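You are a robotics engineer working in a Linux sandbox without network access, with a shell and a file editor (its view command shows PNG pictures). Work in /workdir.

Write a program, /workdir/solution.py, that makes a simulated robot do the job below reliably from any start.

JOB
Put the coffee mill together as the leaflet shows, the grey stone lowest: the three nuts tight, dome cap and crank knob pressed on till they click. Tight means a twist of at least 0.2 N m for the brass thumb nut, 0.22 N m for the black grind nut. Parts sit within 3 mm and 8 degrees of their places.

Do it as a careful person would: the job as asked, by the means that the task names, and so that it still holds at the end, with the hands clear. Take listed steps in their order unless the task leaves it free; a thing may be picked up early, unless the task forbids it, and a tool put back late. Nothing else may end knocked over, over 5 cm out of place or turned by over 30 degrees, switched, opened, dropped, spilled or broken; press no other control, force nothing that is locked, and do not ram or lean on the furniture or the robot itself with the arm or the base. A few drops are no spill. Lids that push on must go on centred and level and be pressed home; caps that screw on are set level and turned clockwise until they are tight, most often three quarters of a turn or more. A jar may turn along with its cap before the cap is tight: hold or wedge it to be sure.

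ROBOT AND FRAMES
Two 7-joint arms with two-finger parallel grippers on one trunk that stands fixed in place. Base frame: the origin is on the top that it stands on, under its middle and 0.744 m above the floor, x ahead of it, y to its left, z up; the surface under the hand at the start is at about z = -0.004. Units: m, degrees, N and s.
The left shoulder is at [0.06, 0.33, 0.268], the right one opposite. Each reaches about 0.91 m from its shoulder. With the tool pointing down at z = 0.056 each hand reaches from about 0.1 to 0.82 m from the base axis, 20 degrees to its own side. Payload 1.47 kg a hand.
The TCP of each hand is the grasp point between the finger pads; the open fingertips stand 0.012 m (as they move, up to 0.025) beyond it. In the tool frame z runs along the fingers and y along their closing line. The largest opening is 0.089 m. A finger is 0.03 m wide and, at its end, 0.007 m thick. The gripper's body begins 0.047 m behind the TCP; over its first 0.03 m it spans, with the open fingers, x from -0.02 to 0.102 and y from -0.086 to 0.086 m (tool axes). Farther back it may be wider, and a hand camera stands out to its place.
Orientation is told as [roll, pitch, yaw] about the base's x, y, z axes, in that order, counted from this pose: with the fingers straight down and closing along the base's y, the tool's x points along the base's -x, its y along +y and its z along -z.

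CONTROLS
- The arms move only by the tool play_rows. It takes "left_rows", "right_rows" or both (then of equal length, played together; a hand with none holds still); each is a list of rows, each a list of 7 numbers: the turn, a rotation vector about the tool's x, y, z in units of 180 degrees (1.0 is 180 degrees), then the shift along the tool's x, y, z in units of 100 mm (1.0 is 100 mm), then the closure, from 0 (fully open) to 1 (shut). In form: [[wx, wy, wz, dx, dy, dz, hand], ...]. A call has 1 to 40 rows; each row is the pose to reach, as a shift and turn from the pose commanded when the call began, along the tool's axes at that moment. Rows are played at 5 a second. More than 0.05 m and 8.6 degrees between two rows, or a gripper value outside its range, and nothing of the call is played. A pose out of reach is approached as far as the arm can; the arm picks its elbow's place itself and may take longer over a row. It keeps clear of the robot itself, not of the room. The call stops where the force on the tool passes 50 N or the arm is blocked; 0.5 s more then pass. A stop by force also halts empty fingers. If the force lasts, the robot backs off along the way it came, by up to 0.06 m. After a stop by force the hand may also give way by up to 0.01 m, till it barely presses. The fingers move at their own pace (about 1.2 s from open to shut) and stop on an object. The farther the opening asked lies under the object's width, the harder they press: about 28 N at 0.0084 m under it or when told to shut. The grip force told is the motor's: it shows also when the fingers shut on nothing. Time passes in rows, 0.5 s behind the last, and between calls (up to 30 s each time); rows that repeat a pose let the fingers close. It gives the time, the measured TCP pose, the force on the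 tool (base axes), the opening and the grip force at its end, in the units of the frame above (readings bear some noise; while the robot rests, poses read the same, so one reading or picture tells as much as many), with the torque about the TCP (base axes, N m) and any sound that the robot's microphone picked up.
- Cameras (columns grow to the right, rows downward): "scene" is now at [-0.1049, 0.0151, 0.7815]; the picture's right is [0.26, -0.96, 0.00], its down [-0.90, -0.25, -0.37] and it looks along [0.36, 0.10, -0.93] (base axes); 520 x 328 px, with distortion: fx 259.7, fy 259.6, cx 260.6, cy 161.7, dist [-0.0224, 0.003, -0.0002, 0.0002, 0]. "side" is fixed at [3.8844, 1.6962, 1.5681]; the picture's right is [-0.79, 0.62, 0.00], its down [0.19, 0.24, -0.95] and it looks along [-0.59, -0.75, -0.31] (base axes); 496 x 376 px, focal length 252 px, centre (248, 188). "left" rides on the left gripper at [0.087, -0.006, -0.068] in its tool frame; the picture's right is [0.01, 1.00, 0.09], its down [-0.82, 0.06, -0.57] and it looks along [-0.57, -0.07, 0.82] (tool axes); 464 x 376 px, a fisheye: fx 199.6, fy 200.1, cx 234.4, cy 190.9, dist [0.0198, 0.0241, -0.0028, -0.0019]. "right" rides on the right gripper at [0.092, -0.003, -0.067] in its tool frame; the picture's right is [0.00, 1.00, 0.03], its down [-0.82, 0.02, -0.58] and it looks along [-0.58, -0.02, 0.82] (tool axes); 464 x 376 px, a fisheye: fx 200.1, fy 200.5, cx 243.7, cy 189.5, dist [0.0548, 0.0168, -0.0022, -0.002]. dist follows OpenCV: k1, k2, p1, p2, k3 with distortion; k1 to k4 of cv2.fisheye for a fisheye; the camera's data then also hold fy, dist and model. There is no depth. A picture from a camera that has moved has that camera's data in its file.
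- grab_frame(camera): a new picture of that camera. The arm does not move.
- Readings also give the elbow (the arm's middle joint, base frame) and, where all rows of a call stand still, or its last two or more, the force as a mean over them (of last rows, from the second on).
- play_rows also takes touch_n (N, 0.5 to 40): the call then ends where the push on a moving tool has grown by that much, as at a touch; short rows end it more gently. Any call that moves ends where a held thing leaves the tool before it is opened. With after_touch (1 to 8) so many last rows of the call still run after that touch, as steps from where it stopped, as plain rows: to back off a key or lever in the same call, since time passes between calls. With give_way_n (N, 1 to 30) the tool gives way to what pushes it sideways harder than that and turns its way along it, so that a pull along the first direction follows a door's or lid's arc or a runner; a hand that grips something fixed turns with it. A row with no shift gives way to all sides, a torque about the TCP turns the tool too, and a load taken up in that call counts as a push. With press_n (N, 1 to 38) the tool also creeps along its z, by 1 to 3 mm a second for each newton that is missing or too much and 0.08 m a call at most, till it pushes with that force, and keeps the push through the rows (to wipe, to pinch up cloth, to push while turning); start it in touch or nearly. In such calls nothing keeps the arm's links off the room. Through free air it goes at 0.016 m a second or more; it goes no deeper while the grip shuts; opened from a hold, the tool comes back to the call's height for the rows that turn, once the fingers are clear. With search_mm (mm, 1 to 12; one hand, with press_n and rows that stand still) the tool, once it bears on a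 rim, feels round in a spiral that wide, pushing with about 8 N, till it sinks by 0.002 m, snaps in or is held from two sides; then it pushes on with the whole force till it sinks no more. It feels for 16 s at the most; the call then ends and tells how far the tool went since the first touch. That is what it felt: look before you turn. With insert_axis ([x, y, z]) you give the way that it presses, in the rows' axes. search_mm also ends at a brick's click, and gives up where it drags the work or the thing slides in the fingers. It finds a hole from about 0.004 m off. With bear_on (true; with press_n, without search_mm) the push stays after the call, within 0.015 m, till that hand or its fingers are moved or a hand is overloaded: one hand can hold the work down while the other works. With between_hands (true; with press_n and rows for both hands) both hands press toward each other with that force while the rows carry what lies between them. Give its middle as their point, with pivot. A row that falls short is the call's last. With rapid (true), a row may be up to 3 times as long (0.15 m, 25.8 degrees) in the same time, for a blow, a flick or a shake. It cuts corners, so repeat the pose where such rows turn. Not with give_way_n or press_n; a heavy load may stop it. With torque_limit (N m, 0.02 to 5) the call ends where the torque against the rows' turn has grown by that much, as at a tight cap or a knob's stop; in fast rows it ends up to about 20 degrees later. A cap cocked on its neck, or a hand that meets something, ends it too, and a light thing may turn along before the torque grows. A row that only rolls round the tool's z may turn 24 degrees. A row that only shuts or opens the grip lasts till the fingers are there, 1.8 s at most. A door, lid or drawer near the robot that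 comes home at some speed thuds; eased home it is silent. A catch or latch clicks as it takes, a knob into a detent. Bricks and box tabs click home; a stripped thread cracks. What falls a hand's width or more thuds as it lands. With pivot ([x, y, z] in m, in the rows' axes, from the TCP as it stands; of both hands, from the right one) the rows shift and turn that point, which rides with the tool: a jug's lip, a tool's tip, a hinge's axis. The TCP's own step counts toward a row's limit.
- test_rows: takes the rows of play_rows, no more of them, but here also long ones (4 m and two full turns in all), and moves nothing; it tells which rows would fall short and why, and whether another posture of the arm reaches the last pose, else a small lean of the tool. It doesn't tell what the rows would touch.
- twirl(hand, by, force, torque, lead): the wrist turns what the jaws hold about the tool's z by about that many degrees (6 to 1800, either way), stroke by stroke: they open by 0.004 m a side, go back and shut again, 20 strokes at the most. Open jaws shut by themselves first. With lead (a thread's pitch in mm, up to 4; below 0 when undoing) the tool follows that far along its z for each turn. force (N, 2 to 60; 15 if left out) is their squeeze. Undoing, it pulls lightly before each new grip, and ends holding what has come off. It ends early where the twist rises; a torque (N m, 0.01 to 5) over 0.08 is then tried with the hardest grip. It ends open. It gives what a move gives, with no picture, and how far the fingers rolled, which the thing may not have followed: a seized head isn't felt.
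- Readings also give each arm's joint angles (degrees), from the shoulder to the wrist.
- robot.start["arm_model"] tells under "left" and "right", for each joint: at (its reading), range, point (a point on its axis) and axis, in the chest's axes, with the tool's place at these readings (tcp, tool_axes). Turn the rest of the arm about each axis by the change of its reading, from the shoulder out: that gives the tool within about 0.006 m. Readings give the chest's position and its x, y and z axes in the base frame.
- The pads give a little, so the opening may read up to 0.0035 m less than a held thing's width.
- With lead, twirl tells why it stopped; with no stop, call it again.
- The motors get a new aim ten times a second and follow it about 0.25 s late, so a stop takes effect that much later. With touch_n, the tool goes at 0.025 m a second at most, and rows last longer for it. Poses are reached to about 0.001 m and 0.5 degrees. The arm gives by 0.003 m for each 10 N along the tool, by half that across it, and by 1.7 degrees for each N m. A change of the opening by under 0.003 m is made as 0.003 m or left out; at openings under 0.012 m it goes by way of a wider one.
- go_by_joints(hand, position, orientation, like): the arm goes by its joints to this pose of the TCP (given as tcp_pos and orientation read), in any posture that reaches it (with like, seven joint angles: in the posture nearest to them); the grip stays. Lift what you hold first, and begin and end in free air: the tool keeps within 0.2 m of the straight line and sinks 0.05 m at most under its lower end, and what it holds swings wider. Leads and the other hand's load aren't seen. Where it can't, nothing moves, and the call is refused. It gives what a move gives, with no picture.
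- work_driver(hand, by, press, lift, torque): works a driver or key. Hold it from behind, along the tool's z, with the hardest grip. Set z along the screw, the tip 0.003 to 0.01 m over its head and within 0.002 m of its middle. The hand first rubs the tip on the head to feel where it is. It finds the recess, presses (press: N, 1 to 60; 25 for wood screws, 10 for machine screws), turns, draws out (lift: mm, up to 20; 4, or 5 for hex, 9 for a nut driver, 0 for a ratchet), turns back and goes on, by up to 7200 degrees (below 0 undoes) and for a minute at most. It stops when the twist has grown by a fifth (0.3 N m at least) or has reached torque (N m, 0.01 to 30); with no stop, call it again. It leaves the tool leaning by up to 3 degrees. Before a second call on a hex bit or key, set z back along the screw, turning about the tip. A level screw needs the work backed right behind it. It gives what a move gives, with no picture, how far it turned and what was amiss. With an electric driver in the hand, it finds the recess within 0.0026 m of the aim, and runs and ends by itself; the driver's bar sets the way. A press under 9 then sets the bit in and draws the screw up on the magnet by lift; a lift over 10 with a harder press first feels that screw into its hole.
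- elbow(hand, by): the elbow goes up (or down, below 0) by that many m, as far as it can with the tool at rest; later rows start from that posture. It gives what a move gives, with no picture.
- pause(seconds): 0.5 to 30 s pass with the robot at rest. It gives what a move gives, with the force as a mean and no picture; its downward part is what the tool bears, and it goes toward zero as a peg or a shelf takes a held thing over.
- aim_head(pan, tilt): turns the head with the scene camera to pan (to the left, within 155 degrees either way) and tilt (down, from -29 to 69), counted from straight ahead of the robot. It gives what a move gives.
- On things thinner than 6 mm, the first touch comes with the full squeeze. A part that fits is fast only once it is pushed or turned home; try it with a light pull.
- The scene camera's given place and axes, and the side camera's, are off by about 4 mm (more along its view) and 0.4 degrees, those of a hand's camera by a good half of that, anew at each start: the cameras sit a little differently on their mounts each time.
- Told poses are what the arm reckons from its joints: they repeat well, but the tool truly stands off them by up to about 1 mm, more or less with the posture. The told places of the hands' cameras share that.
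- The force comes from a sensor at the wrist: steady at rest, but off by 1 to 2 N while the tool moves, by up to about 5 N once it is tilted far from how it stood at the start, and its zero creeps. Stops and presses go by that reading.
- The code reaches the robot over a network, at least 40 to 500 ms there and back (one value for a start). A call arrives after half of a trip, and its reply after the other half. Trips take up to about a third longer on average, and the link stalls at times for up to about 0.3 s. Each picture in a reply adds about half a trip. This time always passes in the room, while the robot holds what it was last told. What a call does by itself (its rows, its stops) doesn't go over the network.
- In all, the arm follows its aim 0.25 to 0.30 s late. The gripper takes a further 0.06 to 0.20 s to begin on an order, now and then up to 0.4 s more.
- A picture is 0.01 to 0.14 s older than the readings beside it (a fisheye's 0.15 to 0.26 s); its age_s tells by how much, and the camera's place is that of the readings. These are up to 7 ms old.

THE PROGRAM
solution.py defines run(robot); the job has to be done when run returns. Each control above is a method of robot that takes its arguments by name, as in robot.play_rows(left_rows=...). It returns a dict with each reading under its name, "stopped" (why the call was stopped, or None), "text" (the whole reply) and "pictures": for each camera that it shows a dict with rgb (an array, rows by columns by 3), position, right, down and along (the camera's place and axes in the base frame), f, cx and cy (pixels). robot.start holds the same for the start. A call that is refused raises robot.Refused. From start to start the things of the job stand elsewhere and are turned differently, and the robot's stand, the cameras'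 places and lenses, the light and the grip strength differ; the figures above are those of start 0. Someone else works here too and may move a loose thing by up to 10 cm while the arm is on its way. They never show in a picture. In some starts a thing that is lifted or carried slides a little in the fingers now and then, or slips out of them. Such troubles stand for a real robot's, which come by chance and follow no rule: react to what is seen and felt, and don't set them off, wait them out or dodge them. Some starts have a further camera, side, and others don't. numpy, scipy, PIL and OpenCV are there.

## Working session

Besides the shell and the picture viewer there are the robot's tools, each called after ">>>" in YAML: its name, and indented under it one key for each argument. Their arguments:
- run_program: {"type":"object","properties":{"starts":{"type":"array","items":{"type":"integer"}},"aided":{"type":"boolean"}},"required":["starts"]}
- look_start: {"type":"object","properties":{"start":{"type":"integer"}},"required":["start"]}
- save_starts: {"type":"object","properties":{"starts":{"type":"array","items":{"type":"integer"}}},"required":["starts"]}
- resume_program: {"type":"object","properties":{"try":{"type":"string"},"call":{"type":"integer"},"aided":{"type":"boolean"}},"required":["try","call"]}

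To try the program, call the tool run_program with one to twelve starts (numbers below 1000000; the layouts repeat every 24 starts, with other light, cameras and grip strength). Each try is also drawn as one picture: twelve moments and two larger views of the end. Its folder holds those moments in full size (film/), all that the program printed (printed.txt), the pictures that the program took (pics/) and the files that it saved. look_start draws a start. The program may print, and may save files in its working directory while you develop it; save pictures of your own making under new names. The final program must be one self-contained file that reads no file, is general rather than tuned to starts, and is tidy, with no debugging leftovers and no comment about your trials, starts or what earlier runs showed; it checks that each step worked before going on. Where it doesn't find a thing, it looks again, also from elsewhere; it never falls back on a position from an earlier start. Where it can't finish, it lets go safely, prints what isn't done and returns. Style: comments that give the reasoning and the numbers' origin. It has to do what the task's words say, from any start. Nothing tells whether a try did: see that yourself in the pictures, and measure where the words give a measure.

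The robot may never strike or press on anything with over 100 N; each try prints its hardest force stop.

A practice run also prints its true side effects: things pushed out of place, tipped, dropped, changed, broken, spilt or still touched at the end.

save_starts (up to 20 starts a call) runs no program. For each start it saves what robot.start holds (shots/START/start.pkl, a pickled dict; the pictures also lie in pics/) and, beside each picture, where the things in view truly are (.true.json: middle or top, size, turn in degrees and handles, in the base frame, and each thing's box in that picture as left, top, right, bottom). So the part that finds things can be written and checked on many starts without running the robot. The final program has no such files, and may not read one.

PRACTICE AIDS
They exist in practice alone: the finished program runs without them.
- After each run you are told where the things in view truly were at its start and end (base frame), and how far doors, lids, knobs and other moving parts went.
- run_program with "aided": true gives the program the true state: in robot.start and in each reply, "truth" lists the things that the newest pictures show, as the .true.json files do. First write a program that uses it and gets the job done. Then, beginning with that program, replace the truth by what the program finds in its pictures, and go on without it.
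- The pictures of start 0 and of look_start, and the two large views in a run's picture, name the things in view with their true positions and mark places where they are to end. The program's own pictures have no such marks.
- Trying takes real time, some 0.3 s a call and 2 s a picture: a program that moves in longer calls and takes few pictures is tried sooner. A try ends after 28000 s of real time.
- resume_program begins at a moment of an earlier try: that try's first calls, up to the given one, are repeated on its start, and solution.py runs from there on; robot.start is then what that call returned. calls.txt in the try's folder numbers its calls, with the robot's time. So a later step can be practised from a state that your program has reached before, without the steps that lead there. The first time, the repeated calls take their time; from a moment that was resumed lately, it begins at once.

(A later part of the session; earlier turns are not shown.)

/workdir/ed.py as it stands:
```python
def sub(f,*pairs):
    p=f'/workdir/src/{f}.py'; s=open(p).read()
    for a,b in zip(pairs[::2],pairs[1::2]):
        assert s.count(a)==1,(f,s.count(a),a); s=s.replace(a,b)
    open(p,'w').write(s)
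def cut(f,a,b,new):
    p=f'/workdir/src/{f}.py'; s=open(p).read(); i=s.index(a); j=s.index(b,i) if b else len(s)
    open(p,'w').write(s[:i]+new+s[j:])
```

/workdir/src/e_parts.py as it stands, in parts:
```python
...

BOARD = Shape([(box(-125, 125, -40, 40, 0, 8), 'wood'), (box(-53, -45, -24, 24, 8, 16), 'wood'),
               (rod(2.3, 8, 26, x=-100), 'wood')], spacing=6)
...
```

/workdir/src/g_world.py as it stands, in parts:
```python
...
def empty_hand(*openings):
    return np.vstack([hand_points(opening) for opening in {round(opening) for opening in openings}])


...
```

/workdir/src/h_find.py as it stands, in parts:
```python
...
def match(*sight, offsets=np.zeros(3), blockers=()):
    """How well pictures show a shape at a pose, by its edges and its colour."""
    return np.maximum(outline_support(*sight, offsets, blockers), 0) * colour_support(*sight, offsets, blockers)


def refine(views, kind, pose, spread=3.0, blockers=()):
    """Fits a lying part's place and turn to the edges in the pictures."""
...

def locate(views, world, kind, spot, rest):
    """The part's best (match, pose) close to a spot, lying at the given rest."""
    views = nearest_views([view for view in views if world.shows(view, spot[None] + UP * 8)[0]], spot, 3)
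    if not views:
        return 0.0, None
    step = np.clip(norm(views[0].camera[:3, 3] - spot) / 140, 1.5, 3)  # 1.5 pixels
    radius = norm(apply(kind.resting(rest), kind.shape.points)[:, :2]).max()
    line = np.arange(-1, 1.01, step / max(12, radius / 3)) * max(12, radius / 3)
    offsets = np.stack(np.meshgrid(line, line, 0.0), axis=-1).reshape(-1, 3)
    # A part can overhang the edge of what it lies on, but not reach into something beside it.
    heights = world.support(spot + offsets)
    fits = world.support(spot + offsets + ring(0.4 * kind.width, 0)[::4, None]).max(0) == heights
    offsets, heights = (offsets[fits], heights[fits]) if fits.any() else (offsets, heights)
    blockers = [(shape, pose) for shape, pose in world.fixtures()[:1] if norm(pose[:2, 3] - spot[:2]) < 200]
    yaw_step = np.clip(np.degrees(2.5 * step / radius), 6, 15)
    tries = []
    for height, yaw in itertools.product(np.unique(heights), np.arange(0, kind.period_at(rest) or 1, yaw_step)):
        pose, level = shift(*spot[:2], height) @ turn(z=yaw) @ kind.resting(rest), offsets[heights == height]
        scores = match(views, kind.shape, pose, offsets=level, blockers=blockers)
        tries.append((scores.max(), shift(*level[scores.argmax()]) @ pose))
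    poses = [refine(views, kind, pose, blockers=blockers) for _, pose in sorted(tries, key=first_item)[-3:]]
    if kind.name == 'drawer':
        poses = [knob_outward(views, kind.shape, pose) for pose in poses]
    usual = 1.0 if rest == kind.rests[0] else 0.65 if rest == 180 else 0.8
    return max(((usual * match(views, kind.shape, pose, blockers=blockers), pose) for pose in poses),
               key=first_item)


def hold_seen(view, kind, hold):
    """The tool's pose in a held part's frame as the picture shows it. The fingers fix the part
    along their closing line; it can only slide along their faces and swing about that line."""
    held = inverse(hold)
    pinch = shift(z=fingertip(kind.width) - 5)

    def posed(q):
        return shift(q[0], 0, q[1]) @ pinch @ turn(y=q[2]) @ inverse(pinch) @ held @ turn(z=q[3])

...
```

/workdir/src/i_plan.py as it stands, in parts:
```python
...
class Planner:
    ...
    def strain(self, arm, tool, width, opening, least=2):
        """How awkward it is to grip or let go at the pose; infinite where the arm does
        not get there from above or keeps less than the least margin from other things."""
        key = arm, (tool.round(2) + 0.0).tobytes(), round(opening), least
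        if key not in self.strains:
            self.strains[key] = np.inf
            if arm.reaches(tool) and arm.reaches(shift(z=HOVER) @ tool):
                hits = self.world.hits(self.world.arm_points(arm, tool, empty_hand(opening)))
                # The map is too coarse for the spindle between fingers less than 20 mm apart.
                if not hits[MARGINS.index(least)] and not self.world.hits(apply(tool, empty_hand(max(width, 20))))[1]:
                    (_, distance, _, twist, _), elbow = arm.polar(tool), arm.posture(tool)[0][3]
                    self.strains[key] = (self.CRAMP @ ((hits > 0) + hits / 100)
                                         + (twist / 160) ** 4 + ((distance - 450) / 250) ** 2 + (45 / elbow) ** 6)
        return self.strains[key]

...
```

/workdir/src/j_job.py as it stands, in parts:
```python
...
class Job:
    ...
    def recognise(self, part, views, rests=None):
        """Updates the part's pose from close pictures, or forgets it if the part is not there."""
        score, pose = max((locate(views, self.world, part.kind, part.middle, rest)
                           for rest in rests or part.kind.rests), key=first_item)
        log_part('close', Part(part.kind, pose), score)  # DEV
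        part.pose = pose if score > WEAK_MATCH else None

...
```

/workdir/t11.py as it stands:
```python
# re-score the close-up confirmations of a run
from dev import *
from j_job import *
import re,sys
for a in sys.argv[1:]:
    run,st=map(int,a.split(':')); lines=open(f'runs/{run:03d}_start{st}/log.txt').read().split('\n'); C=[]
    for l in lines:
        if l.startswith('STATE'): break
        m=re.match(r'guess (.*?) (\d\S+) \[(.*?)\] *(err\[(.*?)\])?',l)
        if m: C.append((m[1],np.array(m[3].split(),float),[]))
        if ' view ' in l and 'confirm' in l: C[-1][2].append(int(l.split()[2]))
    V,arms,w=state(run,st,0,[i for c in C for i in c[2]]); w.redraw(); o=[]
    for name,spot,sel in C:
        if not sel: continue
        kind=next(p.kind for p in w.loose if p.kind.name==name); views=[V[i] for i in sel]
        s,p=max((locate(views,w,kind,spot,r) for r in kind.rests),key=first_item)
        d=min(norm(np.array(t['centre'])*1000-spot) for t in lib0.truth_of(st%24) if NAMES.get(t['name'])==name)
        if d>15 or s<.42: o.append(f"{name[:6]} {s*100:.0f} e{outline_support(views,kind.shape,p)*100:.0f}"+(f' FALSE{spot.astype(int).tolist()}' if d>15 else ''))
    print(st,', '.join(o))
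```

View /workdir/v/a.png

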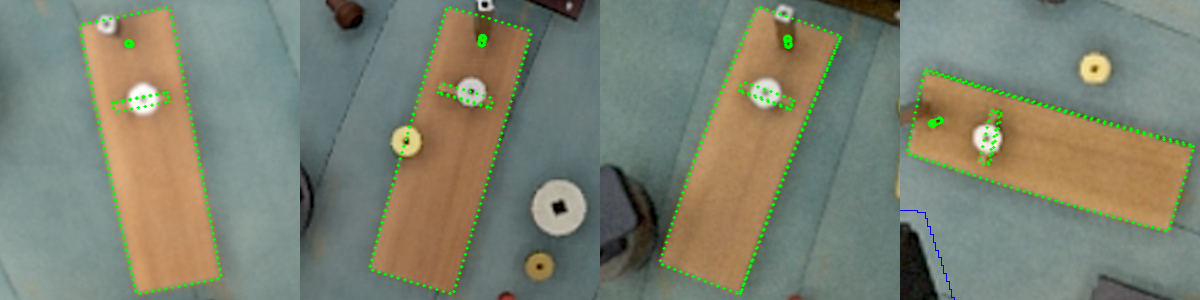

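```bash
cd /workdir && python - <<'E'
from ed import *
sub('i_plan',"empty_hand(max(width, 20))))[1]","empty_hand(max(width, 16))))[0]","less than 20 mm apart","less than 16 mm apart")
sub('e_parts',"box(-53, -45, -24, 24, 8, 16)","box(-54, -46, -24, 24, 8, 16)")
sub('j_job','''        score, pose = max((locate(views, self.world, part.kind, part.middle, rest)
                           for rest in rests or part.kind.rests), key=first_item)
''','''        score, pose = max((locate(views, self.world, part.kind, part.middle, rest, close=True)
                           for rest in rests or part.kind.rests), key=first_item)
''')
sub('h_find','def locate(views, world, kind, spot, rest):','def locate(views, world, kind, spot, rest, close=False):')
cut('h_find','    usual = 1.0','def hold_seen','''    score, pose = max(((match(views, kind.shape, pose, blockers=blockers), pose) for pose in poses), key=first_item)
    if close:  # the arm's postures disagree by a millimetre or two, which shows from there
        score = np.mean([match([view], kind.shape, refine([view], kind, pose, 1.5, blockers), blockers=blockers)
                         for view in views])
    return score * (1.0 if rest == kind.rests[0] else 0.65 if rest == 180 else 0.8), pose


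''')
E
python t4.py 28:108 28:113 28:104 & python t11.py 28:100 28:104 28:113 28:115 28:118 27:109; wait
```

```text
108 r140, l110, washer l c20 r365 t0, l280, knob>T l c3 r230 t35>-43
113 thumb >T r c12 r546 t-25, drawer>T l c1 r318 t15, l130, l110, washer l c21 r323 t-0, l280, knob>T l c2 r510 t25>-53
100 knob 37 e44, thumb  26 e48, sleeve 39 e59
104 knob 39 e51, sleeve 35 e64
113 sleeve 23 e40
115 spacer 15 e16 FALSE[343, 128, 63], spacer 18 e29 FALSE[277, -77, 12], spacer 6 e48 FALSE[210, -290, 2], cap 33 e68
118 knob 39 e48, sleeve 40 e69
109 knob 37 e41, sleeve 42 e56
104 white  r c3 r108 t33, thumb >T l c3 r578 t15, l130, l130, crank l c4 r596 t0, washer r c21 r611 t0, l280, knob>T r c7 r856 t-45>33
```

```bash
cd /workdir && ls && wc -l src/*.py && cat solution.py
```

```text
__pycache__
crop.py
dev.py
ed.py
ex.py
ex_full13.py
ex_top13.py
hl.sh
keep.pkl
lg.sh
lib0.py
mount13.pkl
pics
rs.sh
runs
scenes.pkl
sh.py
shots
solution.py
src
src_028
start0
state13.pkl
sv.py
t1.py
t10.py
t11.py
t2.py
t3.py
t4.py
t5.py
t6.py
t7.py
t8.py
t9.py
t_post.py
t_stereo.py
tab.py
v
w100.pkl
w104.pkl
w113.pkl
wm.py
yw.py
    98 src/a_geom.py
   130 src/b_shape.py
   255 src/c_view.py
   188 src/d_arm.py
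    64 src/devlog.py
   141 src/e_parts.py
   165 src/f_scene.py
   163 src/g_world.py
   181 src/h_find.py
   211 src/i_plan.py
   538 src/j_job.py
  2134 total
import sys; sys.path.insert(0,'/workdir/src')
from j_job import *
```

```bash
cd /workdir && cat src/i_plan.py
```

```text
from h_find import *  # DEV

# ----------------------------------------------------------------------------
# Choosing how to take a part and where to take it
# ----------------------------------------------------------------------------

HOVER = 55.0  # the hand looks at a part from this far above its grasp
DRAWER_OUT, DRAWER_IN = 86.0, 32.0  # from home: where it is lowered, and where the fingers have to let go


@dataclass(eq=False)
class Grasp:
    arm: Arm
    hold: np.ndarray  # the tool's pose in the part's frame
    opening: float  # on the way down to the part
    cost: float


@dataclass
class Plan:
    part: Part
    grasp: Grasp
    goal: np.ndarray  # the part's pose afterwards, in the mill's frame
    mounts: bool  # or is it only set down on the table?


def holding_pose(part, side, tilt, height):
    """The tool's pose with the fingertips' edge across the part's axis at that height on it."""
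    kind = part.kind
    # The drawer is taken near its front, so that it can go half way in.
    anchor = apply(part.pose, [0, -kind.width / 2 * (kind.name == 'drawer'), height])
    # Tilted, a corner of the 30 mm wide fingers is lowest; it has to keep 1.5 mm off the ground.
    drop = anchor[2] - apply(part.pose, kind.shape.points)[:, 2].min() - 1.5
    aside = np.sign(tilt) * np.clip(15 - drop / max(np.sin(np.radians(abs(tilt))), 0.01), 0, 13)
    return (tool_pose(anchor, azimuth(part.pose[:3, 1]) - 90 + side, tilt)
            @ shift(-aside, 0, -fingertip(kind.width)))


def laden_hand(kind, hold):
    return np.r_[empty_hand(kind.width), apply(inverse(hold), kind.shape.edge[::2])]


class Planner:
    # What it costs to come closer to something than each of MARGINS.
    CRAMP = np.array([0, 0, 5, 2, 0.8, 0.4])
    SHIFT_TILTS = (0, 15, -15, 25, -25, 35, -35, -45, -55)  # beyond 35 the camera meets the table

    def __init__(self, world, arms, way_to):
        self.world, self.arms, self.way_to = world, arms, way_to
        self.strains = {}

    def strain(self, arm, tool, width, opening, least=2):
        """How awkward it is to grip or let go at the pose; infinite where the arm does
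        not get there from above or keeps less than the least margin from other things."""
        key = arm, (tool.round(2) + 0.0).tobytes(), round(opening), least
        if key not in self.strains:
            self.strains[key] = np.inf
            if arm.reaches(tool) and arm.reaches(shift(z=HOVER) @ tool):
                hits = self.world.hits(self.world.arm_points(arm, tool, empty_hand(opening)))
                # The map is too coarse for the spindle between fingers less than 16 mm apart.
                if not hits[MARGINS.index(least)] and not self.world.hits(apply(tool, empty_hand(max(width, 16))))[0]:
                    (_, distance, _, twist, _), elbow = arm.polar(tool), arm.posture(tool)[0][3]
                    self.strains[key] = (self.CRAMP @ ((hits > 0) + hits / 100)
                                         + (twist / 160) ** 4 + ((distance - 450) / 250) ** 2 + (45 / elbow) ** 6)
        return self.strains[key]

    def redraw(self, without):
        self.world.redraw(without)
        self.strains = {}

    def grasps(self, part, tilts, least):
        """The ways to take a part as it lies, the easiest first."""
        kind, found = part.kind, []
        lying = part.rest % 180
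        for arm, side, tilt in itertools.product(self.arms, (0, 180) if lying else kind.sides, tilts):
            height = max(kind.hold, min(0.55 * kind.height, 10)) if tilt else kind.hold
            if part.rest == 180:
                height = kind.height / 2
            # Fingertips can only reach below a part that lies on the board's rib.
            for height, spare in itertools.product({height, max(height, 0.3)}, (20, 10)):
                tool = holding_pose(part, side, tilt, height)
                opening = kind.width + spare
                cost = self.strain(arm, tool, kind.width, opening, least)
                if cost < np.inf and kind.shape.distance(
                        apply(inverse(part.pose) @ tool, empty_hand(opening)[::2])).min() > 2:
                    cost += (2 * (spare < 20) + 20 * (kind.hold < 0 < height) + abs(tilt - tilts[0]) / 20
                             + norm(rotation_vector(inverse(arm.aim) @ tool)) / 150)
                    found.append(Grasp(arm, inverse(part.pose) @ tool, opening, cost))
        return sorted(found, key=lambda grasp: grasp.cost)

    def options(self, part, grasps, goals, mounts):
        """The plans that join one of the grasps with one of the goals, the easiest first."""
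        width, found = part.kind.width, []
        for grasp, goal in itertools.product(grasps, goals):
            # Set down with tilted fingers, a part may have to fall the last 3 mm.
            tool = shift(z=0 if mounts else 3) @ self.world.mill @ goal @ grasp.hold
            if -60 < side_and_tilt(tool)[1] < 50:
                cost = grasp.cost + self.strain(grasp.arm, tool, width, width + 10, 2 if mounts else 10)
                if mounts and part.kind.name == 'drawer':
                    slide = self.world.mill[:3, 1] * (DRAWER_OUT - DRAWER_IN) * self.world.scale
                    cost += self.strain(grasp.arm, shift(*slide) @ tool, width, width + 10)
                found.append((cost, Plan(part, grasp, goal, mounts)))
        return [plan for cost, plan in sorted(found, key=first_item) if cost < np.inf]

    def first_workable(self, plans, refused):
        """The first plan that the robot agrees to; `refused` gathers the tool poses that it does not."""
        for plan in plans:
            grasp, goal = plan.grasp, self.world.mill @ plan.goal
            ends = ((plan.part.pose @ grasp.hold, empty_hand(grasp.opening)),
                    (goal @ grasp.hold, laden_hand(plan.part.kind, grasp.hold)))
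            if len(refused) < 60 and not any(arm is grasp.arm and np.allclose(tool, other, atol=0.05)
                                             for tool, _ in ends for arm, other in refused):
                barred = next((tool for tool, hand in ends if not self.way_to(grasp.arm, tool, hand)), None)
                (start, _), (end, laden) = ends
                if barred is None and any(self.world.routes(grasp.arm, start, end, laden)):
                    return plan
                refused.append((grasp.arm, end if barred is None else barred))
        return None

    def onward(self, part, seats, least):
        """Takes an upright part to one of its seats, and turns any other a quarter turn nearer to upright."""
        nearer = [rest for rest in part.kind.rests if rest < part.rest]
        if nearer:
            return self.to_table(part, (), least, max(nearer))
        return self.first_workable(self.options(part, self.grasps(part, part.kind.tilts, least), seats, True), [])

    def free_spots(self, part):
        """Places on the table with room all round, near the mill and handy for both arms."""
        world = self.world
        points = grid(z=world.table_z)
        free = world.table & (world.charts[0][cells(world.ground, points)] < world.table_z)
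        free &= ~self.in_drawer_lane(points)
        score = (np.minimum(ndimage.distance_transform_edt(free) * COARSE, 130)
                 - 0.1 * norm(points - world.mill[:3, 3]) - 0.05 * norm(points - part.middle))
        for arm in self.arms:
            score -= 0.25 * np.maximum(np.abs(norm((points - arm.shoulder)[..., :2]) - 460) - 140, 0)
        for _ in range(8):
            spot = points[np.unravel_index(score.argmax(), score.shape)]
            score[norm(points - spot) < 90] = -np.inf
            yield spot

    def goals_at(self, spot, kind, rest):
        poses = [shift(*spot) @ turn(z=yaw) @ kind.resting(rest) for yaw in range(0, 360, 15)]
        return [inverse(self.world.mill) @ pose for pose in poses
                if self.world.depth(apply(pose, kind.shape.edge), MARGINS.index(16)) < 0]

    def resting_place(self, part, arm, hold):
        """Where a part that is in the hand can be set down, or None."""
        for rest, spot in itertools.product(sorted(part.kind.rests), self.free_spots(part)):
            goals = self.goals_at(spot, part.kind, rest)
            for plan in self.options(part, [Grasp(arm, hold, part.kind.width, 0)], goals, False)[:3]:
                if self.way_to(arm, self.world.mill @ plan.goal @ hold, laden_hand(part.kind, hold)):
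                    return self.world.mill @ plan.goal
        return None

    def in_drawer_lane(self, points):
        """Whether the points are where the drawer, and the fingers beside it, still have to pass."""
        x, y, _ = np.moveaxis(apply(inverse(self.world.mill), points), -1, 0) / self.world.scale
        return (np.abs(x) < 60) & (y < FRONT) & (y > -175) & (not self.world.mounted)

    def to_table(self, part, seats, least, rest=None):
        """Sets the part down elsewhere; if seats are given, then so that it can go onward from there."""
        world, kind = self.world, part.kind
        rest = part.rest if rest is None else rest
        grasps, refused = self.grasps(part, self.SHIFT_TILTS, least), []
        for spot in self.free_spots(part):
            goals = self.goals_at(spot, kind, rest)
            if part.rest - rest == 90 and kind.height < 3 * kind.width:
                goals += self.goals_at(spot, kind, rest + 10)  # a squat part tips the last bit by itself
            for _ in range(6 if kind.period > 90 or rest else 1):
                plan = self.first_workable(self.options(part, grasps, goals, False), refused)
                if plan is None:
                    break
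                if not seats or self.onward(Part(kind, world.mill @ plan.goal), seats, 2):
                    return plan
                goals = [goal for goal in goals if goal[:3, 1] @ plan.goal[:3, 1] < 0.8]
        return None

    def make_room(self, part, seats, least):
        """Moves another part that lies where the hand has to go."""
        self.redraw(self.world.loose)
        plan = self.onward(part, seats, least) or self.to_table(part, seats, least)
        if plan is None:
            return None
        hand = np.r_[empty_hand(plan.grasp.opening), laden_hand(part.kind, plan.grasp.hold)]
        swept = np.vstack([apply(pose @ plan.grasp.hold, hand) for pose in (part.pose, self.world.mill @ plan.goal)])
        for other in self.world.loose:
            if (other is not part and other.pose is not None
                    and other.kind.shape.distance(apply(inverse(other.pose), swept)).min() < 12):
                plan = self.out_of_the_way(other)
                if plan:
                    return plan
        return None

    def out_of_the_way(self, part):
        self.redraw([part])
        return self.to_table(part, (), 6) or self.to_table(part, (), 2)

    def next_move(self, part, seats):
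        """The next move that brings the part nearer to one of its seats, or None."""
        for other in self.world.loose:
            if other is not part and other.pose is not None and self.in_drawer_lane(
                    apply(other.pose, other.kind.shape.edge)).any():
                return self.out_of_the_way(other)
        for least in (6, 2):
            self.redraw([part])
            for way in (self.onward, self.to_table, self.make_room):
                plan = way(part, seats, least)
                if plan:
                    return plan
        return None
```

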